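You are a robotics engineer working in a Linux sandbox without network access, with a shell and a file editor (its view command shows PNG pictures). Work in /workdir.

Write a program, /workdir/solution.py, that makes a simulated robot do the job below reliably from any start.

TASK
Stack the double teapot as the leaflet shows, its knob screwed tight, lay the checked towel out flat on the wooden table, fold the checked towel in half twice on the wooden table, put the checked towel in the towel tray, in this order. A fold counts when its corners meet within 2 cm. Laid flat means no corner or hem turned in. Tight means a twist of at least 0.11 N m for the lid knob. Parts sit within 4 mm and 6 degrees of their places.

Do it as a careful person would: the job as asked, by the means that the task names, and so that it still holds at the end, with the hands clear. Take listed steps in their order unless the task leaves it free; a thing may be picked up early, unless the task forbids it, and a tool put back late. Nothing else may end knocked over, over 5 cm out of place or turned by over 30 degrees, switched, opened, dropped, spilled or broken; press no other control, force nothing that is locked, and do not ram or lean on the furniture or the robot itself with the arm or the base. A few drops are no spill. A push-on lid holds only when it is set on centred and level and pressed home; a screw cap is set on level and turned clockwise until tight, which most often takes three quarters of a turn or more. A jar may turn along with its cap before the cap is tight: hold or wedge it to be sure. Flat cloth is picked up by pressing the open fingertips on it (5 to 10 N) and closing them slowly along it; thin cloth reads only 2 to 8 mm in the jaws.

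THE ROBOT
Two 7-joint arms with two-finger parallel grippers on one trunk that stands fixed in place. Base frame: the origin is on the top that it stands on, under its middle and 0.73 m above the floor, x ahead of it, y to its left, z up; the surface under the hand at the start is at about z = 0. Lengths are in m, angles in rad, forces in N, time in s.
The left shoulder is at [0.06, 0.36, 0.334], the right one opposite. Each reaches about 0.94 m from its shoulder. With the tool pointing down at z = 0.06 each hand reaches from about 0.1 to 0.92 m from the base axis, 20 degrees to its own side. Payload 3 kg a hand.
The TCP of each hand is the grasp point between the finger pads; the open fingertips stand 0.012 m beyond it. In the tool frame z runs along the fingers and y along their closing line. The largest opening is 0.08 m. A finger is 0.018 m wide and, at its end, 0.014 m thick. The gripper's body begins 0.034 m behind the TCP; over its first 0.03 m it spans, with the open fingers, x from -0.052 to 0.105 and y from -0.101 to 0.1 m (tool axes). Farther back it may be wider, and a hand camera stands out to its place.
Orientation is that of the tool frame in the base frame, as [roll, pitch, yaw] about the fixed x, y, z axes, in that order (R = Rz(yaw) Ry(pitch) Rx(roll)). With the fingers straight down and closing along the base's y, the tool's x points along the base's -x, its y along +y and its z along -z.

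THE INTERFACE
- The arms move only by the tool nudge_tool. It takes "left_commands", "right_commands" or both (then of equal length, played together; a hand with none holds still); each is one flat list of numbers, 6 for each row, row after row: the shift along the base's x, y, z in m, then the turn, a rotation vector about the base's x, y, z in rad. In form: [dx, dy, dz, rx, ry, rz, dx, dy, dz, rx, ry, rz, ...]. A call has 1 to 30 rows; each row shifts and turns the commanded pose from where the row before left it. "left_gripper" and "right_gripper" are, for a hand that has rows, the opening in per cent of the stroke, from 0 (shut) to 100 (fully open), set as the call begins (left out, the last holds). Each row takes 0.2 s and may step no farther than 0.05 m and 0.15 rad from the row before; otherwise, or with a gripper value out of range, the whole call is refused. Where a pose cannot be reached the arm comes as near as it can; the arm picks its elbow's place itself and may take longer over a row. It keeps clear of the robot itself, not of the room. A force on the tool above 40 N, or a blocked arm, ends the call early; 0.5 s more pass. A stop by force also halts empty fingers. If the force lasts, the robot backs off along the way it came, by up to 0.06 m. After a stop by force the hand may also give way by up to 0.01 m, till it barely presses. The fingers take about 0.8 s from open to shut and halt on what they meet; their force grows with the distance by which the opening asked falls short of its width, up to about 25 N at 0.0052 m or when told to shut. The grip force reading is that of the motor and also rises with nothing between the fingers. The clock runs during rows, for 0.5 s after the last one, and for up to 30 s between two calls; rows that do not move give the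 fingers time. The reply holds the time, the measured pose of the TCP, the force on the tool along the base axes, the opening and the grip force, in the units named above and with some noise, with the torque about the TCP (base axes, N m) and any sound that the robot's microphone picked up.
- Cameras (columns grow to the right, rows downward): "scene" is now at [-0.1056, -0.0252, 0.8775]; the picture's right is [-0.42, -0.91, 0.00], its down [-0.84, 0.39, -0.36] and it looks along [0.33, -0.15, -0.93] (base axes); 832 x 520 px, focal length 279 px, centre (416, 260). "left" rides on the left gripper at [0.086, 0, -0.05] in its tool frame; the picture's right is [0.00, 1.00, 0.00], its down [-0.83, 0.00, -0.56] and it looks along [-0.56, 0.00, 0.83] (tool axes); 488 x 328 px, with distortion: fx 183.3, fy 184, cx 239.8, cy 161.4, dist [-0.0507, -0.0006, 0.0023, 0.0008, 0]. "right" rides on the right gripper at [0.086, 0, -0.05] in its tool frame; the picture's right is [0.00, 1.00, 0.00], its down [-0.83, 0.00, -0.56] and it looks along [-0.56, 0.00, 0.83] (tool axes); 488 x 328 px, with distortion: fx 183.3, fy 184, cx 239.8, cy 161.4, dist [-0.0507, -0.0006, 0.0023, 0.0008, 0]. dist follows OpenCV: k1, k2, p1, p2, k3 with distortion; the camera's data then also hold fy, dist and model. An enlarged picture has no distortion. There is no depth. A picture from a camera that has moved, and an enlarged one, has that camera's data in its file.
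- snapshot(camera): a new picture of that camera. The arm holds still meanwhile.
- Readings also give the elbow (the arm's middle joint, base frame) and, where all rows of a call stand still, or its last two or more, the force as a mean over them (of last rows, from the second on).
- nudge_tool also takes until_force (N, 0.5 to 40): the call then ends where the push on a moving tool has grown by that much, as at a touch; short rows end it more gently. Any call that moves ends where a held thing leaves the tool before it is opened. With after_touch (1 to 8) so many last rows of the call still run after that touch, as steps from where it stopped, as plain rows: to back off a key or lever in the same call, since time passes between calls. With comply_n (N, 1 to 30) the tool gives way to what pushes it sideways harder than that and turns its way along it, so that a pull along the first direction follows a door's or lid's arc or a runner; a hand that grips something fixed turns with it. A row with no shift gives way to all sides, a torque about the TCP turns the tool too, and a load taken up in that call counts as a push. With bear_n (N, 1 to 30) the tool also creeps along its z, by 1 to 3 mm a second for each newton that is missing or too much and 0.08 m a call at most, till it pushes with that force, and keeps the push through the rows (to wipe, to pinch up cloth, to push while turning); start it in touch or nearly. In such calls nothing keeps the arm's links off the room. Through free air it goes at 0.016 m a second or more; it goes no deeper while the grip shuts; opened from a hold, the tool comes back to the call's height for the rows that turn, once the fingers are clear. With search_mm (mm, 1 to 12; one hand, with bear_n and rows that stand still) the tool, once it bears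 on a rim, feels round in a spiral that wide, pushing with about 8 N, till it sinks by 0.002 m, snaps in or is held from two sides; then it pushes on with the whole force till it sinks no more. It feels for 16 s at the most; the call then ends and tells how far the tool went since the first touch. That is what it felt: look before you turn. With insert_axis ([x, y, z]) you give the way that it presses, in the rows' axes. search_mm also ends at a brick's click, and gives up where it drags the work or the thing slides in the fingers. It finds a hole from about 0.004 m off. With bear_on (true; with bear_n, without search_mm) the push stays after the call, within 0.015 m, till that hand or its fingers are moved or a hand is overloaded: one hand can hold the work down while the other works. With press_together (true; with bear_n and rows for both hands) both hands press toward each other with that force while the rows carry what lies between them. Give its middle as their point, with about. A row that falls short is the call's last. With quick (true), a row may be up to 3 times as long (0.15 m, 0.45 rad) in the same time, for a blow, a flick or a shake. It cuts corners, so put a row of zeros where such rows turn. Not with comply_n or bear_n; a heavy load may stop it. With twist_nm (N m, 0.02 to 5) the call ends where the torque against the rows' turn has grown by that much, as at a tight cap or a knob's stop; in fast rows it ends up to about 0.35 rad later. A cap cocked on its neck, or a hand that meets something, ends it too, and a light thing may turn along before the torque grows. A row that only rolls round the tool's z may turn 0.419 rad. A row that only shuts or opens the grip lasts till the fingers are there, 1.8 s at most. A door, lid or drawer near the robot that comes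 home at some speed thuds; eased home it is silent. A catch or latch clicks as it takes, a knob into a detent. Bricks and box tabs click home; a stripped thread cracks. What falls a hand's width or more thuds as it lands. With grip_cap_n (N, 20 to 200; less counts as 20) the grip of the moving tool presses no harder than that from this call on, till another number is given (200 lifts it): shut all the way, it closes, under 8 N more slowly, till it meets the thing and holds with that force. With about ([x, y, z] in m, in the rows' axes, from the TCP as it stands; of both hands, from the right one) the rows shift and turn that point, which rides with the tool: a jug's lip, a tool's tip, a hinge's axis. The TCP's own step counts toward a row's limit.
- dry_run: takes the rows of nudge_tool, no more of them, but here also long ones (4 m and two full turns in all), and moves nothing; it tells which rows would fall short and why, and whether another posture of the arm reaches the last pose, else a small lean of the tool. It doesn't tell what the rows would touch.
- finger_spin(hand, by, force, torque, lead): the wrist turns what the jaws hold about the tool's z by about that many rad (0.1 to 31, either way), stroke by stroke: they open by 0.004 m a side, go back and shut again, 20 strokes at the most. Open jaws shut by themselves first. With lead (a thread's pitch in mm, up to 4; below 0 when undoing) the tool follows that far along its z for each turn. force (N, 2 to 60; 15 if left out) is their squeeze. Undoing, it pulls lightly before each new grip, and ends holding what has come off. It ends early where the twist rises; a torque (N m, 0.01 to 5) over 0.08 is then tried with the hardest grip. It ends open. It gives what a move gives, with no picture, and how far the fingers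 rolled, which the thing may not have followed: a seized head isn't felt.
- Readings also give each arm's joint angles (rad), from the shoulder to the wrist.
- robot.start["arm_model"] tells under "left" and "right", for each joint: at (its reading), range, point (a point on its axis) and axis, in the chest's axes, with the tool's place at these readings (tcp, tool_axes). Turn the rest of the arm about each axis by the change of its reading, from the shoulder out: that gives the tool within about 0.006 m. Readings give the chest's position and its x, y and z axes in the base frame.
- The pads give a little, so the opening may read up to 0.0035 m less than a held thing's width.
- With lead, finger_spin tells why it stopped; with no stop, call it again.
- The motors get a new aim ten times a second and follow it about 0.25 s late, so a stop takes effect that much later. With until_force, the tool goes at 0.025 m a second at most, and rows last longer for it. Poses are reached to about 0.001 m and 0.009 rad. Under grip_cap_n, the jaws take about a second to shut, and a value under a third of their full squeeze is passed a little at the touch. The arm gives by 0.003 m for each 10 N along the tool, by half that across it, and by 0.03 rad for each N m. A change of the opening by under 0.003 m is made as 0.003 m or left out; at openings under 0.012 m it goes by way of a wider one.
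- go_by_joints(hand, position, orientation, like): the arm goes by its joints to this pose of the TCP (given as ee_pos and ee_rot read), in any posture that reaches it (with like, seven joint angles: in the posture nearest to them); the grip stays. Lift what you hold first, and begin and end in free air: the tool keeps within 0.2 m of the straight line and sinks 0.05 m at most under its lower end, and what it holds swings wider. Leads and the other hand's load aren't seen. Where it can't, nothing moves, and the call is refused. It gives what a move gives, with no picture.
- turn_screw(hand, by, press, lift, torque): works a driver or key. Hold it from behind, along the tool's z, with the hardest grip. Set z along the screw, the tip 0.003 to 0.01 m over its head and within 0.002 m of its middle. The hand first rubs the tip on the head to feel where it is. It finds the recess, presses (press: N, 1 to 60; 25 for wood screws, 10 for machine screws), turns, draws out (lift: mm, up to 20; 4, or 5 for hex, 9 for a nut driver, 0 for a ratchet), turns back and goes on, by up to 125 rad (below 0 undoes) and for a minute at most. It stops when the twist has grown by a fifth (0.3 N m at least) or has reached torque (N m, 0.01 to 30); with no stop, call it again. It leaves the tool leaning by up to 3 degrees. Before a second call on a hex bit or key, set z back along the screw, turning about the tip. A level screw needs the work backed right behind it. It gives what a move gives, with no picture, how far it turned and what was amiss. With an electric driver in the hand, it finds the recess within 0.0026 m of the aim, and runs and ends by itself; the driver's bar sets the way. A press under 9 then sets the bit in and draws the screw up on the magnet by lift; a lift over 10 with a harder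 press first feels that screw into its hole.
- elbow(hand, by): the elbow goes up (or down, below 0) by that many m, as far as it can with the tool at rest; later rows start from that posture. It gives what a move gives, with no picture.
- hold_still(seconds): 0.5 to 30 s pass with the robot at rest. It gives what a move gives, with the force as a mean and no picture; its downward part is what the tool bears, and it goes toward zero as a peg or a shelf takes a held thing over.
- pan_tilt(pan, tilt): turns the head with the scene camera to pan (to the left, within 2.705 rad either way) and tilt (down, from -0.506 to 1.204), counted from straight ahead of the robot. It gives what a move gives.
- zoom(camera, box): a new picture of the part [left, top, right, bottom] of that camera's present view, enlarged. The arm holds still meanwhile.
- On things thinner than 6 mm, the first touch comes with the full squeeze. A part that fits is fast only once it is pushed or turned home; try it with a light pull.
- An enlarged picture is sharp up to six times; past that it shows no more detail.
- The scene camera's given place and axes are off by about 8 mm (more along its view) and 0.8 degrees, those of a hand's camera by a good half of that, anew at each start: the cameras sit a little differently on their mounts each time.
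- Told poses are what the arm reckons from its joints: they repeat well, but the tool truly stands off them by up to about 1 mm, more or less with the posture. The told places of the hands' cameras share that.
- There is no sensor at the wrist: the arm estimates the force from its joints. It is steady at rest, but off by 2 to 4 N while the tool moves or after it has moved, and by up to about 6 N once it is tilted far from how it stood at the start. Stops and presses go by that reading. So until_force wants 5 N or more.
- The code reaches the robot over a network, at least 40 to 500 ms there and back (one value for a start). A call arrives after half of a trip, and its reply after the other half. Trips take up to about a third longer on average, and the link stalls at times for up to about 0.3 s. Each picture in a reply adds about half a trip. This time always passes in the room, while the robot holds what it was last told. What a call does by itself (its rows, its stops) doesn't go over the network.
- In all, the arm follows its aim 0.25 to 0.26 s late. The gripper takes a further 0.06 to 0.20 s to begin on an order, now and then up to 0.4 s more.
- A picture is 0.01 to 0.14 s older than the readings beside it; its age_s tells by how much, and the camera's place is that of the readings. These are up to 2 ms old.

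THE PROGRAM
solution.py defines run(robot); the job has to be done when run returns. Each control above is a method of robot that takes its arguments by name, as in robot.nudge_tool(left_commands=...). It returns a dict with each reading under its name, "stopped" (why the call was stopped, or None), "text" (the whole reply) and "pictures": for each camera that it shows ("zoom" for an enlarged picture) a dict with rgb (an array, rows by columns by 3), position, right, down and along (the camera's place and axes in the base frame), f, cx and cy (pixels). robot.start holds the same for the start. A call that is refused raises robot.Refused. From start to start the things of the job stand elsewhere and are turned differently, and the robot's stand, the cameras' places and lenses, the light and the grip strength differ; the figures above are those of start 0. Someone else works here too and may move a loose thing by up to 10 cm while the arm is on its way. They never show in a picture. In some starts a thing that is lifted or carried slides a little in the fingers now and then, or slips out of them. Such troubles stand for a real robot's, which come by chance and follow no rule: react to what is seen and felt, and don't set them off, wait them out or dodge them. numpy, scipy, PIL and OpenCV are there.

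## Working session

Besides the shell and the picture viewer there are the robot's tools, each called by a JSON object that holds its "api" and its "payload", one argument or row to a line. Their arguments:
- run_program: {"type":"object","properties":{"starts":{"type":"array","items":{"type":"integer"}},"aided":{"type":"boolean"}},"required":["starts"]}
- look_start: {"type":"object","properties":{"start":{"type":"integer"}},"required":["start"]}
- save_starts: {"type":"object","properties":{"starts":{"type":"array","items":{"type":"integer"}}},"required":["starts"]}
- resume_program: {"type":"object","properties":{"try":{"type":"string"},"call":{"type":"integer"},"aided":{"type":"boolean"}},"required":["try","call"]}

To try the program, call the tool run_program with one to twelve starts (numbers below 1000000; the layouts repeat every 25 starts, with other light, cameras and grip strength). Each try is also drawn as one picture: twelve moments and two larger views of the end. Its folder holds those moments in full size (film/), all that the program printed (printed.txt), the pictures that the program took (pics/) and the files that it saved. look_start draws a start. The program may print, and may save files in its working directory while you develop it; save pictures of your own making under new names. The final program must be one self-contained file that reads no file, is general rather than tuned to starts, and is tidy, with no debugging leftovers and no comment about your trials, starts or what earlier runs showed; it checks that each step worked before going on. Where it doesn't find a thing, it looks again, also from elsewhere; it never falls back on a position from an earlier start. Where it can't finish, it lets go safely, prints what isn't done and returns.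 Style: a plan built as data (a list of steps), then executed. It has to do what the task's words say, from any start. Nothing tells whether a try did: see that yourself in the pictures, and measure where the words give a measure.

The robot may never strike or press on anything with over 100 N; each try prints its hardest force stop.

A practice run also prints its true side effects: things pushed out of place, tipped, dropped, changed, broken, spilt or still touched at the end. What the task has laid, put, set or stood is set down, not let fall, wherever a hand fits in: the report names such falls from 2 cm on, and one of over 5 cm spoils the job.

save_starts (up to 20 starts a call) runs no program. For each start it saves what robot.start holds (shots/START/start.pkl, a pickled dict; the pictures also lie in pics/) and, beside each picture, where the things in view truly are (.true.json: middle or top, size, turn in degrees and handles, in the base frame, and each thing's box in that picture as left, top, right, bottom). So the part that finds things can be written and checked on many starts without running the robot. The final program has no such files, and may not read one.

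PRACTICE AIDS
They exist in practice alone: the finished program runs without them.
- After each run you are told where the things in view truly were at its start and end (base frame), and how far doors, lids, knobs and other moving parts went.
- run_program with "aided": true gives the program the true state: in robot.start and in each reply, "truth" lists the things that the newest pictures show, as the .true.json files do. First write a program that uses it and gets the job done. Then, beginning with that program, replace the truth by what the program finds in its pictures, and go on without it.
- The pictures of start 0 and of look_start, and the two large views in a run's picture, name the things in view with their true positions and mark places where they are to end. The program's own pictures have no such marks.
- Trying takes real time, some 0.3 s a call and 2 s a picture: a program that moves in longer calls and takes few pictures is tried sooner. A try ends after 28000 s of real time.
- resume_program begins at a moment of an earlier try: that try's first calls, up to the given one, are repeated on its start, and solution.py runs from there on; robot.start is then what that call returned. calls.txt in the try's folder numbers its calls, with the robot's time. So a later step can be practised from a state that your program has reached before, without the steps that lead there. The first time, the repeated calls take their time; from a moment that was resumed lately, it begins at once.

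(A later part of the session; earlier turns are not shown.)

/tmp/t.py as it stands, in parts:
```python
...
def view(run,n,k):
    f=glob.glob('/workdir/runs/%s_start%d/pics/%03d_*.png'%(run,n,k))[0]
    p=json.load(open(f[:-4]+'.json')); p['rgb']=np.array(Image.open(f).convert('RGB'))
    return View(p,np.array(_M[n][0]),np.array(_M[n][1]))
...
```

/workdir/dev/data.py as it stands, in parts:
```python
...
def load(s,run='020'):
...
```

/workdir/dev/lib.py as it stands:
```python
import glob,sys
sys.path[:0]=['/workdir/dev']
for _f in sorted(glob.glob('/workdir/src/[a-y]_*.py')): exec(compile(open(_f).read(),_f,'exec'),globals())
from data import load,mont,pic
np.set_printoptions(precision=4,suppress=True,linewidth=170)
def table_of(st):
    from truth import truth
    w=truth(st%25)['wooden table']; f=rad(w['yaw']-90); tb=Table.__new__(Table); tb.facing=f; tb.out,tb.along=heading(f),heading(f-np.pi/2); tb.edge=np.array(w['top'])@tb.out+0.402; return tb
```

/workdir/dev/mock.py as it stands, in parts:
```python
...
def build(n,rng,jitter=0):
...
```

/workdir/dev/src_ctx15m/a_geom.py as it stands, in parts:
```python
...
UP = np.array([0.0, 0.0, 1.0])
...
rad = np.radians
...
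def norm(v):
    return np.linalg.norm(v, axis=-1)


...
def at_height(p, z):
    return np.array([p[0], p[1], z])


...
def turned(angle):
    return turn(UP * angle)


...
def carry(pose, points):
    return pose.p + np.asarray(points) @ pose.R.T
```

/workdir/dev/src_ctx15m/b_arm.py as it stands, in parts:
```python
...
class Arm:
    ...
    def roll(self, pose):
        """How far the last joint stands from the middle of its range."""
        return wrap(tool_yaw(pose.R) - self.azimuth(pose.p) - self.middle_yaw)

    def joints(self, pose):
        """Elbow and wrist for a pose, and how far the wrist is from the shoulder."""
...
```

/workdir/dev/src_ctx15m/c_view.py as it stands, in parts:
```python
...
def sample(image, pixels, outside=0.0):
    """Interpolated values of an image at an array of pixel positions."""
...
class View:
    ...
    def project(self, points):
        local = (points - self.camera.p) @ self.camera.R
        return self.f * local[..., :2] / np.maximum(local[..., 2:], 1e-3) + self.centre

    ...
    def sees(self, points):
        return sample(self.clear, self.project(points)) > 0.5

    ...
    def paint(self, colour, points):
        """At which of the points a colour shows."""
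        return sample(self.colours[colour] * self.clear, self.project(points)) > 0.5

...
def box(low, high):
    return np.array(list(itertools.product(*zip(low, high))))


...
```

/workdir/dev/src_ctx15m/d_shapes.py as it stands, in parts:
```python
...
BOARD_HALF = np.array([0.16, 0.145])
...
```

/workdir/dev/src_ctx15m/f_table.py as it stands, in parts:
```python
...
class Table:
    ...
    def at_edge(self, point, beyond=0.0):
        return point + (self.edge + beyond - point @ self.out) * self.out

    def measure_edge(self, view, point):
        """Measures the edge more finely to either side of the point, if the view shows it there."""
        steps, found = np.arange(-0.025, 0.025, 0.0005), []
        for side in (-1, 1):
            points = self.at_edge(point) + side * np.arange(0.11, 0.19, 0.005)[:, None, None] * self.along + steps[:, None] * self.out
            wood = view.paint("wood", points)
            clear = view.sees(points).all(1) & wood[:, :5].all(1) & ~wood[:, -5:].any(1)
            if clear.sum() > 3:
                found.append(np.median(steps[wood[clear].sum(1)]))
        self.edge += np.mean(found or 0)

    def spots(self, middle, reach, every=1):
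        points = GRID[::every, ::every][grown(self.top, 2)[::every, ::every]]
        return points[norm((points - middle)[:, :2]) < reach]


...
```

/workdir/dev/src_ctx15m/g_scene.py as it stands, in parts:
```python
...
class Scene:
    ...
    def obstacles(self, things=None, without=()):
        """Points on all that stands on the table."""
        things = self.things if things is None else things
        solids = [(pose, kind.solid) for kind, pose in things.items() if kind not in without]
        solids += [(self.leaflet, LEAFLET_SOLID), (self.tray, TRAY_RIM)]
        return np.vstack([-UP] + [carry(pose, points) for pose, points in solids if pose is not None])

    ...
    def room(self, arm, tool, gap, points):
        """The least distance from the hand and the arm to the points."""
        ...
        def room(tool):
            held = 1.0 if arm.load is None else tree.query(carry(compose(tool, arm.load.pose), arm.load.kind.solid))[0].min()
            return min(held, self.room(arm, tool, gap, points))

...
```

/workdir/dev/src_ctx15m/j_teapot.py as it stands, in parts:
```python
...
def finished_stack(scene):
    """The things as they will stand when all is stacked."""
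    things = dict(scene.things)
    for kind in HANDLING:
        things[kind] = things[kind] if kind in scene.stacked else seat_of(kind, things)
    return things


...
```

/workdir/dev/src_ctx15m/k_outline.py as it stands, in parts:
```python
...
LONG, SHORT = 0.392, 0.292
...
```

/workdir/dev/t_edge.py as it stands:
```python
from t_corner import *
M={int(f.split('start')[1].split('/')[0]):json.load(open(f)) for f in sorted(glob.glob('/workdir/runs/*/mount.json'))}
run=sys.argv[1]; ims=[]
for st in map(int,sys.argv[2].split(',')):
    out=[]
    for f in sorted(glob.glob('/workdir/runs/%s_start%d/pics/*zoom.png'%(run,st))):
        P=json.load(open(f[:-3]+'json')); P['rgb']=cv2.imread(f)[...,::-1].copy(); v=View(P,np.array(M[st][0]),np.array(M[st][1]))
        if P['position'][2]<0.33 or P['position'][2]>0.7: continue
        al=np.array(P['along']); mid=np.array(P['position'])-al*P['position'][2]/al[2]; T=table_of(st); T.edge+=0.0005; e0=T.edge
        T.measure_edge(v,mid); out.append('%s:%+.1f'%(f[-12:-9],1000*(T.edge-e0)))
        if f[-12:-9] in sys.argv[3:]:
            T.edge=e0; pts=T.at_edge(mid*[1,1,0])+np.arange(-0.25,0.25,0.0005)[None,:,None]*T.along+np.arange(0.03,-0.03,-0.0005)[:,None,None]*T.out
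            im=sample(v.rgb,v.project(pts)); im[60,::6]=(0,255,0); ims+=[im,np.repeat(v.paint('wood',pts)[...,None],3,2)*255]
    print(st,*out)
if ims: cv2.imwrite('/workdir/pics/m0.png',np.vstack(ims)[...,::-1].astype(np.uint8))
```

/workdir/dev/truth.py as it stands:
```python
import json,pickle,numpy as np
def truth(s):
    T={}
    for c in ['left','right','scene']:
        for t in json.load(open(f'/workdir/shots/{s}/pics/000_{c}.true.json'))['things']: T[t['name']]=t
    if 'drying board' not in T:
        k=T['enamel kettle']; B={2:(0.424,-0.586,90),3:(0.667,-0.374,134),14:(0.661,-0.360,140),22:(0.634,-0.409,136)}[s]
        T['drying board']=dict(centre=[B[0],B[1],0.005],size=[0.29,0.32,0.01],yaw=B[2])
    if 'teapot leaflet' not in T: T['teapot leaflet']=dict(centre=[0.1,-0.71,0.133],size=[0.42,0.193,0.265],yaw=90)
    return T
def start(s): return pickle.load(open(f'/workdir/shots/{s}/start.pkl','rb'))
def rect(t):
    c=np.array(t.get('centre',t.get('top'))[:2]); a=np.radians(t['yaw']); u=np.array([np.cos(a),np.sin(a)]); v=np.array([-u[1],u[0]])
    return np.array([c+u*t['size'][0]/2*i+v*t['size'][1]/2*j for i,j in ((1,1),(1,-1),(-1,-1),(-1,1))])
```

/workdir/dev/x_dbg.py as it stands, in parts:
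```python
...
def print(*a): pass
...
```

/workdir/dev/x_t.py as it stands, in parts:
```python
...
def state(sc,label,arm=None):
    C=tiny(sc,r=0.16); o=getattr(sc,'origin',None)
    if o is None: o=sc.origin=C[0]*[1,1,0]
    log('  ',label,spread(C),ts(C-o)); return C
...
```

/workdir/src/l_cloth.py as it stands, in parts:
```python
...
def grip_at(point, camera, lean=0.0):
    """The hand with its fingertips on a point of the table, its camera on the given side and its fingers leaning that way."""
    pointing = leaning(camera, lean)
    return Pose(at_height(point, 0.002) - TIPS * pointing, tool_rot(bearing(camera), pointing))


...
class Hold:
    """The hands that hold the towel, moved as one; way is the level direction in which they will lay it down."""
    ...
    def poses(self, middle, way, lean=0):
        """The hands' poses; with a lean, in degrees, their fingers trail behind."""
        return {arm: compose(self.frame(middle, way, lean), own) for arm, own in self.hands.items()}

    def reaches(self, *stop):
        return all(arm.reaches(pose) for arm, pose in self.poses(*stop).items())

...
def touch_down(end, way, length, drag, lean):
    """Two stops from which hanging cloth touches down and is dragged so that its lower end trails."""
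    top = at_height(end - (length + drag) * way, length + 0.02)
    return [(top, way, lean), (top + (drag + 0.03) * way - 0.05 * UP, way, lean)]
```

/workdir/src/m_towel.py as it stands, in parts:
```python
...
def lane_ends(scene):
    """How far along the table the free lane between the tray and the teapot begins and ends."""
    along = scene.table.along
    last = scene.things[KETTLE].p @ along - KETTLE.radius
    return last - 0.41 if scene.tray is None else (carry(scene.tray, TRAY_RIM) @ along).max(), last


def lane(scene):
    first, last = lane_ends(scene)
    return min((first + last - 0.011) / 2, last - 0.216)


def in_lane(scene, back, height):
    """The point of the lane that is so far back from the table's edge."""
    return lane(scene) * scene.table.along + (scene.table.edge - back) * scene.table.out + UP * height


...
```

View /workdir/pics/m0.png

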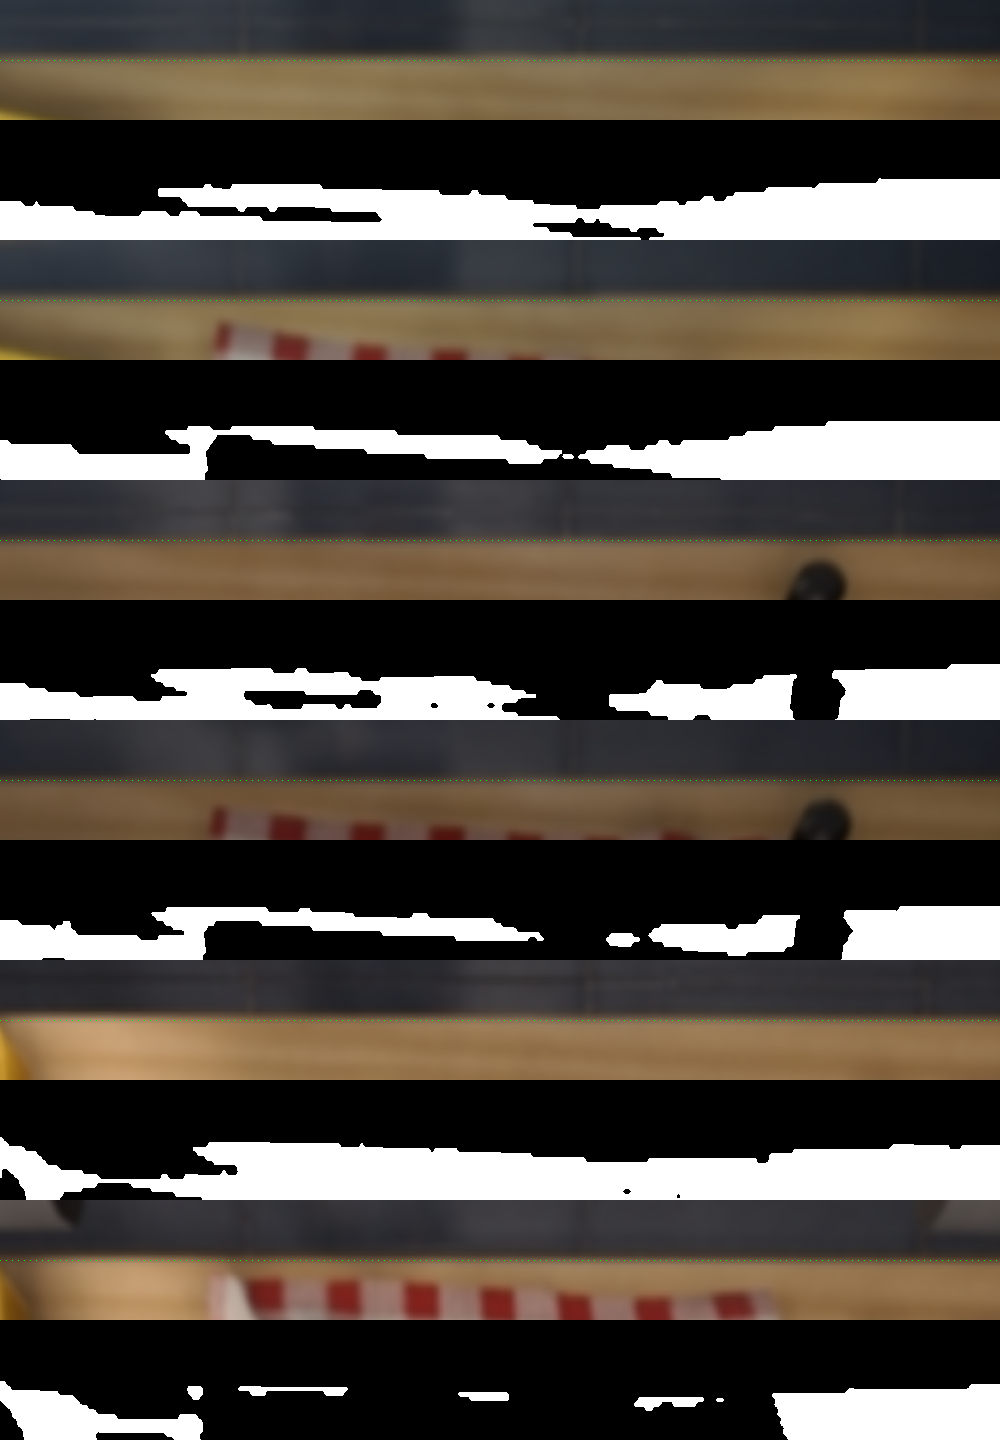

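```bash
cd /workdir; python - <<'E'
s=open('src/f_table.py').read()
a=s.index('    def measure_edge'); b=s.index('    def spots')
s=s[:a]+'''    def measure_edge(self, view, point):
        """Measures the edge more finely near the point, if the view shows it there: the wood's warmth ends at it."""
        steps = np.arange(-0.025, 0.025, 0.0005)
        points = self.at_edge(at_height(point, 0)) + np.arange(-0.2, 0.2, 0.005)[:, None, None] * self.along + steps[:, None] * self.out
        points = points[view.sees(points).all(1)]
        warmth = sample(view.rgb[..., 1] - view.rgb[..., 2], view.project(points))
        drops = -gaussian_filter1d(warmth, 4, order=1)
        found = steps[drops.argmax(1)][view.paint("wood", points)[:, :40].any(1) & ~view.paint("check", points)[:, 30:].any(1)]
        if len(found) > 12 and np.median(np.abs(found - np.median(found))) < 0.002:
            self.edge += np.median(found)

'''+s[b:]
open('src/f_table.py','w').write(s)
E
cd dev; python t_edge.py 148 0,1,3,5,6,9,15,17,18,22,2,23; python - <<'E'
import sys; sys.path[:0]=['/workdir/dev']
from lib import *
print([int(1000*table_of(n).edge) for n in range(25)])
E
cd ..; awk '$1>=62 && $1<=72 {print $1,$9,$10,$11,$12,$13,$14,$15,"|",$19,$20,$21,"s",($19+$20)/1.41421,"g",$29,$31}' runs/148_start23/joints.txt;  echo; awk '$1>=12 && $1<=23 {print $1,$9,$10,$11,$12,$13,$14,$15,"|",$19,$20,$21,"s",($19+$20)/1.41421,"g",$29,$31}' runs/150_start5/joints.txt
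```

```text
0 004:+2.0 006:+0.0 019:+1.0 049:+1.0 053:+1.0 082:+1.0 111:+0.5
1 004:+1.5 035:+1.5 070:+1.0 081:+1.5 100:+3.0 112:+0.0 115:+1.5 119:+1.5 129:+2.0 157:+1.5
3 004:+0.0 006:+0.0 019:-0.5 052:+0.0 083:+0.0 094:-0.5 111:+0.0 124:+0.0 127:-0.5 130:+0.0 141:+0.0 169:-0.5
5 004:+1.0 036:+0.0 069:+0.5 080:+0.5 099:+0.0 111:+0.0 114:+1.5 118:+1.0 128:+1.5
6 004:+0.0 036:+0.5 039:+0.5 071:+1.5
9 004:+1.8 006:+0.0 019:+2.0 050:+0.0 083:+2.0 094:+2.0
15 004:+1.0 037:+0.0 040:+1.0 075:+0.5
17 004:+0.0 006:+0.0 019:+0.0 050:+0.0 084:+0.0 095:+0.5 112:+0.0 124:+0.0 128:+0.5 131:+1.5 141:+1.5 170:+0.5
18 004:+1.0 030:+0.0 060:+0.0
22 004:+1.5 006:+0.0 019:+1.5 051:+1.0
2 004:+1.0 017:+1.0 048:+1.0
23 004:-0.5 036:-0.5 070:+0.0 081:+0.0
[411, 412, 612, 412, 411, 411, 411, 411, 411, 411, 612, 411, 411, 411, 411, 411, 612, 411, 411, 411, 411, 411, 361, 411, 612]
63 0.604 1.065 0.063 1.073 -0.126 1.595 1.471 | 0.585 0.012 0.058 s 0.422144 g 0.799 -0.3
65 0.604 1.114 0.059 1.051 -0.127 1.569 1.468 | 0.586 0.011 0.033 s 0.422144 g 0.799 -1.0
66 0.593 1.035 0.052 1.3 -0.133 1.396 1.484 | 0.56 -0.015 -0.002 s 0.385374 g 0.799 -1.2
67 0.599 1.084 0.051 1.216 -0.129 1.459 1.478 | 0.564 -0.011 -0.004 s 0.391031 g 0.673 -2.3
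68 0.597 1.072 0.051 1.236 -0.127 1.44 1.477 | 0.564 -0.011 -0.003 s 0.391031 g 0.677 -3.5
69 0.599 1.066 0.049 1.244 -0.127 1.431 1.478 | 0.564 -0.011 -0.004 s 0.391031 g 0.662 -33.4
70 0.6 1.075 0.047 1.23 -0.127 1.442 1.478 | 0.564 -0.011 -0.004 s 0.391031 g 0.666 -2.2
71 0.609 1.127 0.044 1.138 -0.127 1.515 1.475 | 0.567 -0.008 -0.006 s 0.395274 g 0.622 -1.1
72 0.604 1.077 0.045 1.197 -0.124 1.47 1.475 | 0.569 -0.006 0.006 s 0.398102 g 0.662 1.5

13 0.476 1.141 0.41 1.002 -0.379 1.66 -1.499 | 0.56 0.053 0.058 s 0.433458 g 0.799 2.7
15 0.487 1.19 0.398 0.974 -0.384 1.641 -1.499 | 0.56 0.053 0.033 s 0.433458 g 0.799 2.9
16 0.426 1.11 0.401 1.239 -0.393 1.47 -1.463 | 0.535 0.028 -0.001 s 0.398102 g 0.799 1.6
17 0.435 1.115 0.403 1.199 -0.389 1.503 -1.468 | 0.54 0.034 0.009 s 0.40588 g 0.62 2.1
18 0.438 1.11 0.405 1.182 -0.386 1.525 -1.471 | 0.542 0.036 0.018 s 0.408709 g 0.44 2.0
19 0.438 1.1 0.405 1.187 -0.384 1.538 -1.47 | 0.542 0.035 0.024 s 0.408002 g 0.28 1.9
20 0.44 1.117 0.407 1.162 -0.38 1.541 -1.478 | 0.543 0.037 0.02 s 0.410123 g 0.14 2.6
21 0.456 1.148 0.4 1.105 -0.384 1.56 -1.482 | 0.55 0.041 0.018 s 0.417901 g 0.029 6.3
22 0.456 1.141 0.4 1.112 -0.384 1.559 -1.482 | 0.549 0.041 0.02 s 0.417194 g 0.029 2.4
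```

```bash
cd /workdir; sed -i 's/np.median(np.abs(found - np.median(found))) < 0.002/np.median(np.abs(found - np.median(found))) < 0.004/' src/f_table.py; for s in 0 15 9 18 6 3 2 22; do echo "== $s"; grep -v spike runs/148_start$s/log.txt | cut -c1-140; done; grep -n "def calibrate" -A32 src/h_survey.py
```

```text
== 0
48   pinch l 3.0 (F4 z0.0) r 2.6 (F1 z-0.2)
78   see 0.1090 [221 391 289 393] mis 45 c38 open 0.96 top 0.019 z [1 1]
78 TROUBLE lay | the towel is not lying flat c12-38
80   see 0.1089 [270 393 290 350] mis 30 c41 open 0.96 top 0.019 z [1 1]
97   pinch l 2.4 (F4 z0.0) r 2.6 (F0 z-0.3)
126   see 0.1134 [289 392 289 392] mis 14 c64 open 1.0 top 0.007 z [1 1]
144   pinch r 2.4 (F12 z2.4)
152   pinch l 2.8 (F6 z0.1)
172   see 0.0598 [145 427 137 394] mis 24 c88 F1 [-2,16,5] [0,14,0] e414
172 TROUBLE fold once | the towel is not neatly folded once c64-88
== 15
36   pinch l 2.8 (F2 z0.4) r 3.0 (F0 z0.5)
70   see 0.1201 [299 398 300 410] mis 16 c27 open 1.0 top 0.016 z [1 1]
70 TROUBLE lay | the towel is not lying flat c0-27
73   see 0.1199 [298 399 300 407] mis 16 c30 open 1.0 top 0.016 z [1 1]
97   pinch r 2.5 (F30 z2.3)
107   pinch l 2.8 (F4 z0.3)
131   see 0.0636 [147 425 143 407] mis 23 c56 F1 [-4,16,1] [1,16,0] e413
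131 TROUBLE fold once | the towel is not neatly folded once c30-56
== 9
52   pinch l 2.8 (F2 z0.7) r 2.0 (F1 z0.9)
83   see 0.1157 [290 390 289 399] mis 19 c38 open 1.0 top 0.009 z [1 1]
104   pinch r 1.7 (F1 z3.1)
113   pinch l 2.8 (F4 z0.4)
135   see 0.0618 [145 414 141 393] mis 24 c64 F1 [-5,13,1] [-1,17,0] e407
147   slide [-1,54,0]
152   see 0.0577 [143 388 156 367] mis 23 c73 F1 [-4,14,0] [-2,15,0] e409
152 TROUBLE fold again | the towel is not neatly folded once c64-73
== 18
28 TROUBLE lay | the towel is not between the fingers c0-14
63   pinch l 2.3 (F1 z0.5) r 2.7 (F-1 z0.1)
94   see 0.1152 [292 396 290 394] mis 14 c47 open 1.0 top 0.007 z [1 1]
94 TROUBLE lay | the towel is not lying flat c21-47
== 6
29   pinch l 2.6 (F2 z0.4) r 3.3 (F1 z0.5)
63   see 0.1113 [288 368 291 393] mis 15 c27 open 0.98 top 0.017 z [1 1]
63 TROUBLE lay | the towel is not lying flat c0-27
67   see 0.1113 [288 384 270 396] mis 25 c30 open 0.98 top 0.017 z [1 1]
88   pinch l 3.0 (F2 z0.2) r 2.2 (F-0 z1.5)
122   see 0.1169 [291 400 283 417] mis 26 c53 open 1.0 top 0.02 z [ 1 20]
122 TROUBLE lay | the towel is not lying flat c27-53
== 3
55   pinch l 3.1 (F2 z-0.2) r 2.3 (F1 z-0.2)
88   see 0.1134 [293 387 287 393] mis 17 c39 open 0.98 top 0.025 z [1 2]
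110   pinch r 2.3 (F38 z2.3)
116   pinch l 3.1 (F4 z-0.2)
138   see 0.0609 [144 393 147 391] mis 22 c64 F1 [-21,17,4] [-25,24,0] e413
151   slide [2,43,0]
155   see 0.0610 [144 389 148 394] mis 20 c73 F1 [-21,17,1] [-26,23,0] e413
210   see 0.0309 [172 207 145 198] mis 7 c98 F2 80 [[29,-2,11],[2,-12,1],[0,0,1],[56,-57,3]] z40
218   see 0.0310 [172 206 146 198] mis 6 c104 F2 80 [[29,-2,11],[2,-12,1],[0,0,1],[56,-57,3]] z40
230   slide [-4,48,0]
234   see 0.0306 [171 201 141 194] mis 6 c113 F2 80 [[29,-2,13],[1,-13,1],[0,0,-1],[57,-56,3]] z38
== 2
24   slide [-96,16,0]
56   pinch l 2.7 (F2 z0.3) r 2.7 (F3 z-0.5)
88   see 0.1140 [291 394 295 399] mis 13 c36 open 1.0 top 0.007 z [1 1]
111   pinch r 2.7 (F5 z2.9)
120   pinch l 2.7 (F3 z0.3)
122 TROUBLE fold once | the arms have no room to lay the towel out c36-52
== 22
50   pinch l 3.3 (F3 z0.1) r 2.4 (F2 z-0.1)
82   see 0.1130 [288 397 286 385] mis 18 c40 open 0.98 top 0.013 z [1 1]
104   pinch r 2.1 (F9 z2.7)
113   pinch l 3.0 (F6 z0.2)
134    call 68  ['right(row 3: joint 5, 6 at its end (1 is at the shoulder); short by 0.045 m and '] [0.3371, -0.2581, 0.1375]
134 TROUBLE fold once | the right arm falls short c40-68
135    call 70  ['right(row 1: joint 5, 6 at its end (1 is at the shoulder); short by 0.005 m and '] [0.3362, -0.2576, 0.1394]
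135 TROUBLE backing off | the right arm falls short c68-70
40:def calibrate(scene):
41-    """Measures the kettle's place and the error of the camera's mount from views of the kettle's rim."""
42-    arm, kettle, rim = scene.right, scene.things[KETTLE], KETTLE.edges[:2]
43-    views, poses = [], []
44-    for yaw, height, x, y in RIM_VIEWS:
45-        R = tool_rot(arm.azimuth(kettle.p) + rad(yaw))
46-        scene.travel(arm, within_reach(arm, Pose(at_height(kettle.p, height) + R @ [x, y, 0], R)))
47-        views.append(look(arm, ball(kettle.p + UP * KETTLE.height, 0.062)))
48-        poses.append(fit(KETTLE, [shifted(kettle, UP * z) for z in (-0.008, 0, 0.008)], views[-1:], 0.016, 0.003, LEVEL)[1])
49-
50-    def errors(x, found, size):
51-        pose = shifted(kettle, np.r_[x[6:], 0])
52-        return np.concatenate([robust_misfit(pose, view.remount(x[:6]), f, size) for view, f in zip(views, found)] + [x[:3] / 0.004, x[3:6] / 0.008])
53-
54-    x = np.r_[arm.mount, 0, 0]
55-    for size in (3.0, 0.8, 0.6):
56-        found = [matches(rim, pose, view, 0.0008) for pose, view in zip(poses, views)]
57-        x = least_squares(errors, x, args=(found, size), x_scale=0.001).x
58-        errors(x, found, size)
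59-        poses = [shifted(kettle, np.r_[x[6:], 0])] * len(views)
60-    if min(quality(rim, poses[0], [view]) for view in views) < 0.45:
61-        raise Trouble("the views of the kettle do not agree")
62-    arm.mount, scene.things[KETTLE] = x[:6], poses[0]
63-
64-
65-def survey(scene):
66-    """Finds the table's edge, the board, the leaflet, the tray, the kettle and the loose parts."""
67-    arm = scene.right
68-    scene.things.clear()
69-    wide, spot = spot_kettle(scene)
70-    out, along = scene.table.out, scene.table.along
71-    middle = spot + 0.05 * along + 0.07 * out
72-    arm.go(overhead(scene, middle))
```

```bash
cd /workdir; python - <<'E'
import json,glob,numpy as np
for f in sorted(glob.glob('runs/148_start*/data.json')):
    D=json.load(open(f))
    for l in D['look']:
        C=np.array(l['C']); q=np.array(l['quad']); sd=np.linalg.norm(C-np.roll(C,1,0),axis=1)
        if sd.min()>280 and np.linalg.norm(q-np.roll(q,1,0),axis=1).min()>280:
            print(f[5:-10],sd.round(),[ (p[:2]-C[np.linalg.norm(C-p,axis=1).argmin(),:2]).round().astype(int).tolist() for p in q]); break
E
cat runs/*_start15/mount.json; echo; cat runs/*_start9/mount.json; cat dev/gen.py | head -20
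```

```text
148_start0 [288. 397. 290. 393.] [[3, 0], [1, -2], [3, -3], [1, -4]]
148_start1 [286. 396. 289. 396.] [[2, 1], [3, 0], [4, -4], [2, 1]]
148_start15 [291. 397. 290. 390.] [[-4, -3], [5, -5], [3, 3], [-6, 10]]
148_start17 [285. 397. 289. 390.] [[1, -1], [3, -1], [17, 11], [-3, 2]]
148_start18 [290. 393. 289. 396.] [[-9, 2], [-5, -3], [-1, -3], [-2, 3]]
148_start2 [289. 397. 289. 393.] [[-2, 0], [0, -3], [5, -2], [-1, 2]]
148_start22 [281. 368. 287. 396.] [[-1, 0], [0, -2], [2, -2], [-2, 18]]
148_start23 [283. 397. 290. 381.] [[-3, -3], [-1, -7], [23, 19], [1, -5]]
148_start3 [287. 395. 291. 390.] [[0, 0], [3, -1], [-3, -4], [-3, -2]]
148_start5 [290. 396. 289. 391.] [[1, 2], [2, 0], [2, -4], [-2, -1]]
148_start6 [290. 399. 290. 389.] [[1, 0], [2, -2], [1, 10], [7, 18]]
148_start9 [287. 397. 288. 392.] [[2, 1], [3, -2], [-2, -4], [-3, 3]]
[[0.003970227742810639, -0.002901080616541436, 0.007591391195800167, 0.002929693066901034, -0.00046190595371246374, -0.0021862288603289285], [0.24661016464233398, -0.33079659938812256]]
[[-0.0006259213824046778, -0.0002873674666534877, -0.0047056663102464065, 0.0018625679189729245, -0.0047120727690199765, 0.00390061899779811], [0.30368566513061523, -0.5436558723449707]][[-0.00026488570687500734, -0.0003005489355786144, -0.004713117602885944, 0.0019427046781482322, -0.0061238984866288735, 0.002843656298151914], [0.302435040473938, -0.540113091468811]]"""writes dev/x_state.py: true layouts and the mounts measured in earlier runs"""
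import glob,json,re,sys,os; sys.path.insert(0,'/workdir/dev')
from truth import truth,start
W={}
for n in range(25):
    T=truth(n); t=T['towel tray']; k=T['enamel kettle']; b=T['drying board']; l=T['teapot leaflet']; w=T['wooden table']
    W[n]=dict(table=w['top'][:2]+[w['yaw']],tray=t.get('top',t.get('centre'))[:2]+[t['yaw']],kettle=k['centre'][:2]+[k['yaw']],board=b['centre'][:2]+[b['yaw']],leaflet=l['centre'][:2]+[l['yaw']])
M={}
for f in sorted(glob.glob('/workdir/runs/*/mount.json')):
  if int(f.split('/')[3][:3])>=91: M[int(re.search(r'start(\d+)',f)[1])]=json.load(open(f))
open('/workdir/dev/x_state.py','w').write('\n_W=%r\n_M=%r\n'%(W,M))
R={}
for l in open('/workdir/dev/points.txt'):
    for a in l.split():
        run,st,c=a.split(':'); t=[float(x.split()[1]) for x in open('/workdir/runs/%s_start%s/calls.txt'%(run,st)) if x.split()[0]==c][0]; R[t]=(int(st),a)
open('/workdir/dev/x_state.py','a').write('_R=%r\n'%R)
```

```bash
cd /workdir; python - <<'E'
import pickle,numpy as np
np.set_printoptions(precision=3,suppress=True,linewidth=200)
S=pickle.load(open('shots/0/start.pkl','rb')); m=S['arm_model']['right']
for k in m: print(k,np.array(m[k]).round(3).tolist())
E
awk '$1>=44 && $1<=70 {print $1,$9,$10,$11,$12,$13,$14,$15,"| t",($19-$20)/1.41421,"s",($19+$20)/1.41421,$21,"el",$25,$26,$27}' runs/148_start22/joints.txt | awk 'NR%2==1 || NR>14'; grep -n "fold_once\|def build" -r dev/*.py | head; cat dev/t_lay.py | head -30
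```

```text
at [0.009, -0.916, -0.166, 2.867, -0.141, 1.188, -0.04]
range [[-2.862, 2.862], [-1.728, 1.728], [-2.862, 2.862], [0.105, 3.037], [-2.862, 2.862], [-0.576, 3.124], [-3.648, 2.077]]
point [[0.06, -0.36, 0.0], [0.06, -0.36, 0.0], [-0.191, -0.362, 0.192], [-0.141, -0.375, 0.257], [0.245, -0.402, 0.189], [0.245, -0.402, 0.189], [0.333, -0.406, 0.082]]
axis [[0.0, 0.0, 1.0], [-0.009, 1.0, 0.0], [-0.793, -0.007, 0.609], [0.092, 0.987, 0.131], [0.927, -0.036, -0.374], [0.04, 0.999, 0.001], [-0.0, 0.001, -1.0]]
44 1.906 0.244 -1.133 3.028 0.532 0.422 -0.562 | t 0.361332 s -0.0134351 0.038 el 0.094 -0.231 0.632
46 1.607 0.335 -0.77 2.979 0.74 0.374 -0.703 | t 0.360625 s -0.012728 0.016 el 0.112 -0.198 0.613
48 1.602 0.339 -0.766 2.978 0.742 0.372 -0.702 | t 0.361332 s -0.0120208 0.016 el 0.112 -0.197 0.612
50 1.709 0.288 -0.902 3.004 0.637 0.391 -0.63 | t 0.360625 s -0.012728 0.026 el 0.105 -0.214 0.623
52 1.709 0.288 -0.902 3.004 0.637 0.391 -0.63 | t 0.360625 s -0.012728 0.026 el 0.105 -0.214 0.623
54 2.756 0.958 -1.981 2.946 0.749 1.272 -0.833 | t 0.360625 s 0.00707109 0.172 el -0.134 -0.2 0.543
63 1.447 0.49 -0.337 2.883 1.953 -0.253 -2.049 | t 0.413659 s -0.0289915 0.046 el 0.114 -0.147 0.576
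65 1.66 0.592 -0.38 2.869 2.129 -0.141 -2.047 | t 0.388203 s -0.0445478 0.027 el 0.069 -0.118 0.554
66 0.983 0.403 -0.124 2.628 2.178 -0.497 -2.574 | t 0.434165 s 0.0395981 0.078 el 0.179 -0.2 0.592
67 0.983 0.403 -0.124 2.628 2.176 -0.497 -2.573 | t 0.434165 s 0.0395981 0.078 el 0.179 -0.2 0.592
68 1.482 0.318 -0.815 2.484 2.862 -0.571 -3.362 | t 0.42073 s 0.0558616 0.138 el 0.133 -0.213 0.617
69 1.48 0.318 -0.813 2.484 2.862 -0.571 -3.362 | t 0.42073 s 0.0558616 0.137 el 0.134 -0.213 0.616
70 1.487 0.311 -0.817 2.485 2.857 -0.576 -3.355 | t 0.420022 s 0.0551545 0.139 el 0.133 -0.215 0.618
dev/mock.py:24:def build(n,rng,jitter=0):
dev/x_w.py:15:    carry_out(sc,[Step('lay',lay_flat,(),2),Step('fold once',fold_once,(),1),Step('fold again',fold_twice,(),1)]+[Step(f.__name__,f,(),1) for f in more])
from mock import *
for n in range(25):
    b,sc=build(n,np.random.default_rng(0)); sc.things=finished_stack(sc); C=np.array(truth(n)['checked towel']['own_corners'])*[1,1,0]; pts=sc.obstacles(); ends=C[[0,3]]; out=[]; T=sc.table
    f=lambda p:(int(1000*(p@T.along-lane(sc))),int(1000*(p@T.out-T.edge)))
    lib.slide=lambda s,p:out.append('slide %s %s %s'%tuple(f(x.p) for x in p))
    try:
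        for _ in range(3):
            g=[hem_grip(sc,i,ends,pts) for i in (0,1)]
            if None not in g: break
            ends=shift_hem(sc,ends,pts); out+=[f(e) for e in ends]
        sc.rig.follow({sc.right:[within_reach(sc.right,Pose(sc.things[KETTLE].p+UP*0.3,tool_rot(sc.right.azimuth(sc.things[KETTLE].p)+2)))],sc.left:[PARKED]})
        sc.travel(sc.left,PARKED); sc.travel(sc.right,overhead(sc,in_lane(sc,0.2,0),0.365))
        for a,p in zip(sc.arms[::-1],g[::-1]): sc.travel(a,shifted(p,UP*0.05),gap=0.05)
    except Trouble as t: print(n,out,t); continue
    if out: print(n,*out,[int(np.degrees(angle_between(p.R[:,2],-UP))+.5) for p in g])Traceback (most recent call last):
  File "<stdin>", line 4, in <module>
numpy._core._exceptions._UFuncOutputCastingError: Cannot cast ufunc 'multiply' output from dtype('float64') to dtype('bool') with casting rule 'same_kind'
```

```bash
cd /workdir; tail -8 runs/148_start2/calls.txt; awk '$1>=46 {print $1,"L",$2,$3,$4,$5,$6,$7,$8,"|",$16,$17,$18,"R",$9,$10,$11,$12,$13,$14,$15,"|",$19,$20,$21}' runs/148_start2/joints.txt | head; cat > dev/t_f1.py <<'E'
from mock import *
for n in range(25):
    b,sc=build(n,np.random.default_rng(0)); sc.things=finished_stack(sc); T=sc.table; axis=T.out
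    far=in_lane(sc,0.04,0); near=far-LONG*axis
    grips={sc.right: grip_at(near + 0.022 * axis, -axis, rad(20)), sc.left: grip_at(far - 0.014 * axis, axis)}
    for a,g in grips.items(): sc.rig.state[a.name+'_ee_pos']=g.p; sc.rig.state[a.name+'_ee_rot']=Rotation.from_matrix(g.R).as_euler('xyz')
    hold=Hold(sc,sc.arms,np.cross(UP,axis)); out=[]
    for angle in (0,10,20,30):
        for lean in (20,30,40):
            way = turned(rad(angle)) @ -T.along
            end = in_lane(sc, 0.02 + (far - hold.middle) @ axis, 0.018) + (0.05 + 0.001 * angle) * way
            P=hold.poses(*touch_down(end, way, SHORT / 2, 0.04, lean)[0])
            if lean==20 or n in (2,): out.append('%d/%d %s'%(angle,lean,' '.join('%d'%(1000*a.joints(p)[2])+'*'*(not a.reaches(p)) for a,p in P.items())))
    print(n,'ends %d %d lane %d'%(*(1000*np.array(lane_ends(sc))),1000*lane(sc)),'grip',[int(1000*a.joints(g)[2]) for a,g in grips.items()],*out,sep=' | ')
E
cd dev; python t_f1.py | cut -c1-260
```

```text
52 122.4 s nudge_tool
53 124.8 s nudge_tool
54 126.9 s nudge_tool
55 128.5 s nudge_tool
56 129.6 s nudge_tool
57 131.2 s nudge_tool
58 132.5 s nudge_tool
59 134.1 s nudge_tool
46 L 0.831 1.307 0.059 0.773 -0.063 1.066 -2.244 | 0.576 -0.237 0.015 R -1.325 -0.387 2.211 2.964 1.279 0.593 -0.438 | 0.219 -0.245 0.016
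47 L 0.831 1.307 0.059 0.773 -0.063 1.066 -2.244 | 0.576 -0.237 0.015 R -1.246 -0.307 2.101 2.998 1.164 0.562 -0.354 | 0.219 -0.245 0.028
48 L 0.831 1.307 0.059 0.773 -0.065 1.065 -2.244 | 0.576 -0.237 0.014 R -1.248 -0.307 2.103 2.998 1.164 0.562 -0.354 | 0.219 -0.245 0.028
49 L 0.831 1.311 0.059 0.766 -0.065 1.066 -2.244 | 0.576 -0.238 0.014 R -1.248 -0.307 2.103 2.998 1.164 0.562 -0.354 | 0.219 -0.245 0.028
50 L 0.831 1.306 0.061 0.778 -0.066 1.058 -2.243 | 0.576 -0.238 0.014 R -1.248 -0.307 2.103 2.998 1.164 0.562 -0.354 | 0.219 -0.245 0.028
51 L 0.829 1.276 0.063 0.806 -0.066 1.061 -2.243 | 0.576 -0.238 0.024 R -1.248 -0.307 2.103 2.998 1.164 0.562 -0.354 | 0.219 -0.245 0.028
52 L 0.812 1.145 0.072 0.675 -0.065 1.325 -2.265 | 0.596 -0.237 0.169 R -0.401 -1.0 1.063 2.998 0.897 1.408 -0.258 | 0.239 -0.245 0.172
53 L 0.806 1.278 0.073 0.763 -0.077 1.103 -2.258 | 0.59 -0.232 0.041 R -0.988 -0.667 1.848 2.899 1.285 0.935 -0.445 | 0.253 -0.236 0.04
54 L 0.806 1.279 0.073 0.761 -0.077 1.105 -2.26 | 0.591 -0.231 0.04 R -0.986 -0.667 1.847 2.901 1.285 0.935 -0.443 | 0.253 -0.236 0.04
55 L 0.799 1.164 0.082 0.843 -0.082 1.138 -2.255 | 0.59 -0.231 0.09 R -0.71 -0.689 1.491 2.934 1.093 1.051 -0.325 | 0.259 -0.232 0.09
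0 | ends 156 547 lane 331 | grip | [223, 471] | 0/20 529 238 | 10/20 489 250 | 20/20 448 262 | 30/20 407 274
1 | ends 217 597 lane 381 | grip | [233, 520] | 0/20 580 257 | 10/20 539 270 | 20/20 498 282 | 30/20 457 294
2 | ends 36 453 lane 237 | grip | [190, 694] | 0/20 752* 165* | 0/30 731* 176* | 0/40 718* 190* | 10/20 724* 172* | 10/30 702 177* | 10/40 687 188* | 20/20 692 180* | 20/30 668 180* | 20/40 652 188* | 30/20 656 187* | 30/30 631 183* | 30/40 613 189*
3 | ends 191 603 lane 387 | grip | [235, 526] | 0/20 586 259 | 10/20 546 273 | 20/20 504 285 | 30/20 463 297
4 | ends 157 563 lane 347 | grip | [225, 487] | 0/20 546 243 | 10/20 506 255 | 20/20 464 268 | 30/20 423 279
5 | ends 126 547 lane 331 | grip | [223, 471] | 0/20 530 238 | 10/20 490 250 | 20/20 448 262 | 30/20 407 274
6 | ends 145 547 lane 331 | grip | [223, 471] | 0/20 529 238 | 10/20 489 250 | 20/20 448 262 | 30/20 407 274
7 | ends 158 547 lane 331 | grip | [223, 471] | 0/20 530 238 | 10/20 490 250 | 20/20 448 262 | 30/20 407 274
8 | ends 147 547 lane 331 | grip | [223, 471] | 0/20 529 238 | 10/20 489 250 | 20/20 448 262 | 30/20 407 274
9 | ends 119 496 lane 280 | grip | [221, 423] | 0/20 480 227 | 10/20 440 238 | 20/20 398 249 | 30/20 357 260
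10 | ends 53 447 lane 231 | grip | [193, 689] | 0/20 747* 166* | 10/20 720* 173* | 20/20 688 181* | 30/20 651 188*
11 | ends 163 547 lane 331 | grip | [223, 471] | 0/20 529 238 | 10/20 489 250 | 20/20 448 262 | 30/20 407 273
12 | ends 115 547 lane 325 | grip | [222, 466] | 0/20 524 236 | 10/20 484 248 | 20/20 443 260 | 30/20 401 272
13 | ends 101 496 lane 280 | grip | [221, 423] | 0/20 480 227 | 10/20 440 238 | 20/20 398 249 | 30/20 357 260
14 | ends 124 591 lane 352 | grip | [226, 492] | 0/20 551 245 | 10/20 511 258 | 20/20 469 270 | 30/20 428 282
15 | ends 144 547 lane 331 | grip | [223, 471] | 0/20 529 238 | 10/20 489 250 | 20/20 448 262 | 30/20 407 273
16 | ends 12 471 lane 236 | grip | [191, 693] | 0/20 751* 165* | 10/20 724* 172* | 20/20 691 180* | 30/20 655 188*
17 | ends 140 547 lane 331 | grip | [223, 471] | 0/20 529 238 | 10/20 489 250 | 20/20 448 262 | 30/20 407 273
18 | ends 94 571 lane 327 | grip | [222, 468] | 0/20 526 237 | 10/20 486 249 | 20/20 444 261 | 30/20 403 272
19 | ends 96 599 lane 342 | grip | [224, 482] | 0/20 541 241 | 10/20 501 254 | 20/20 459 266 | 30/20 418 277
20 | ends 93 547 lane 314 | grip | [221, 455] | 0/20 513 233 | 10/20 473 245 | 20/20 432 257 | 30/20 391 268
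21 | ends 132 547 lane 331 | grip | [223, 471] | 0/20 529 238 | 10/20 489 250 | 20/20 448 262 | 30/20 407 273
22 | ends 146 604 lane 370 | grip | [188, 506] | 0/20 564 208* | 10/20 523 221 | 20/20 482 234 | 30/20 441 245
23 | ends 120 547 lane 328 | grip | [222, 468] | 0/20 527 237 | 10/20 487 249 | 20/20 445 261 | 30/20 404 273
24 | ends 33 447 lane 231 | grip | [193, 689] | 0/20 747* 166* | 10/20 719* 173* | 20/20 687 180* | 30/20 651 188*
```

```bash
cd /workdir/dev; python - <<'E'
from mock import *
for n in (2,10,22):
    b,sc=build(n,np.random.default_rng(0)); sc.things=finished_stack(sc); T=sc.table; axis=T.out; pts=sc.obstacles()
    far=in_lane(sc,0.04,0); near=far-LONG*axis
    print(n,'board t',(carry(sc.board,box(np.r_[-BOARD_HALF,0],np.r_[BOARD_HALF,0]))@np.array([T.along,T.out]).T)[::2].round(3).tolist())
    for gl in (20,30):
      grips={sc.right: grip_at(near + 0.022 * axis, -axis, rad(gl)), sc.left: grip_at(far - 0.014 * axis, axis)}
      for a,g in grips.items(): sc.rig.state[a.name+'_ee_pos']=g.p; sc.rig.state[a.name+'_ee_rot']=Rotation.from_matrix(g.R).as_euler('xyz')
      hold=Hold(sc,sc.arms,np.cross(UP,axis)); out=[]
      for angle,lean in ((0,20),(10,20),(20,10),(30,20),(30,10),(30,0),(40,20),(40,10)):
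            way = turned(rad(angle)) @ -T.along
            end = in_lane(sc, 0.02 + (far - hold.middle) @ axis, 0.018) + (0.05 + 0.001 * angle) * way
            P=hold.poses(*touch_down(end, way, SHORT / 2, 0.04, lean)[0]); Q=hold.poses(end,way,20)
            out.append('%d/%d %s e%d room%d'%(angle,lean,' '.join('%d'%(1000*a.joints(p)[2])+'*'*(not a.reaches(p)) for a,p in P.items()),1000*sc.right.joints(Q[sc.right])[2],1000*min(sc.room(a,p,0,pts) for a,p in P.items())))
      print(gl,*out,sep=' | ')
E
```

```text
2 board t [[0.731, 0.264], [0.441, 0.264], [0.731, 0.584], [0.441, 0.584]]
20 | 0/20 752* 165* e270 room72 | 10/20 724* 172* e250 room70 | 20/10 721* 187* e229 room43 | 30/20 656 187* e207 room32 | 30/10 686 200* e207 room18 | 30/0 721* 219 e207 room12 | 40/20 616 195* e189 room30 | 40/10 647 213* e189 room14
30 | 0/20 752* 201* e297 room72 | 10/20 724* 210* e281 room62 | 20/10 721* 224 e262 room37 | 30/20 656 223 e241 room27 | 30/10 686 235 e241 room16 | 30/0 721* 252 e241 room12 | 40/20 617 229 e221 room29 | 40/10 648 245 e221 room13
10 board t [[0.725, 0.24], [0.435, 0.24], [0.725, 0.56], [0.435, 0.56]]
20 | 0/20 747* 166* e274 room83 | 10/20 720* 173* e254 room65 | 20/10 717* 187* e233 room24 | 30/20 651 188* e211 room28 | 30/10 682 201* e211 room12 | 30/0 716* 219 e211 room0 | 40/20 612 196* e192 room18 | 40/10 643 213* e192 room9
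30 | 0/20 747* 202* e301 room75 | 10/20 720* 211* e285 room59 | 20/10 717* 225 e266 room22 | 30/20 652 225 e245 room24 | 30/10 682 236 e245 room10 | 30/0 717* 252 e245 room0 | 40/20 613 230 e224 room23 | 40/10 644 246 e224 room15
22 board t [[0.885, 0.002], [0.595, -0.003], [0.88, 0.322], [0.59, 0.317]]
20 | 0/20 564 208* e206 room100 | 10/20 523 221 e195 room80 | 20/10 512 257 e190 room45 | 30/20 441 245 e189 room44 | 30/10 469 271 e189 room29 | 30/0 501 301 e189 room21 | 40/20 404 256 e190 room39 | 40/10 428 283 e190 room24
30 | 0/20 564 243 e239 room93 | 10/20 523 253 e226 room74 | 20/10 512 283 e218 room41 | 30/20 441 271 e216 room41 | 30/10 469 292 e216 room29 | 30/0 502 319 e216 room20 | 40/20 404 278 e218 room43 | 40/10 429 300 e218 room27
```

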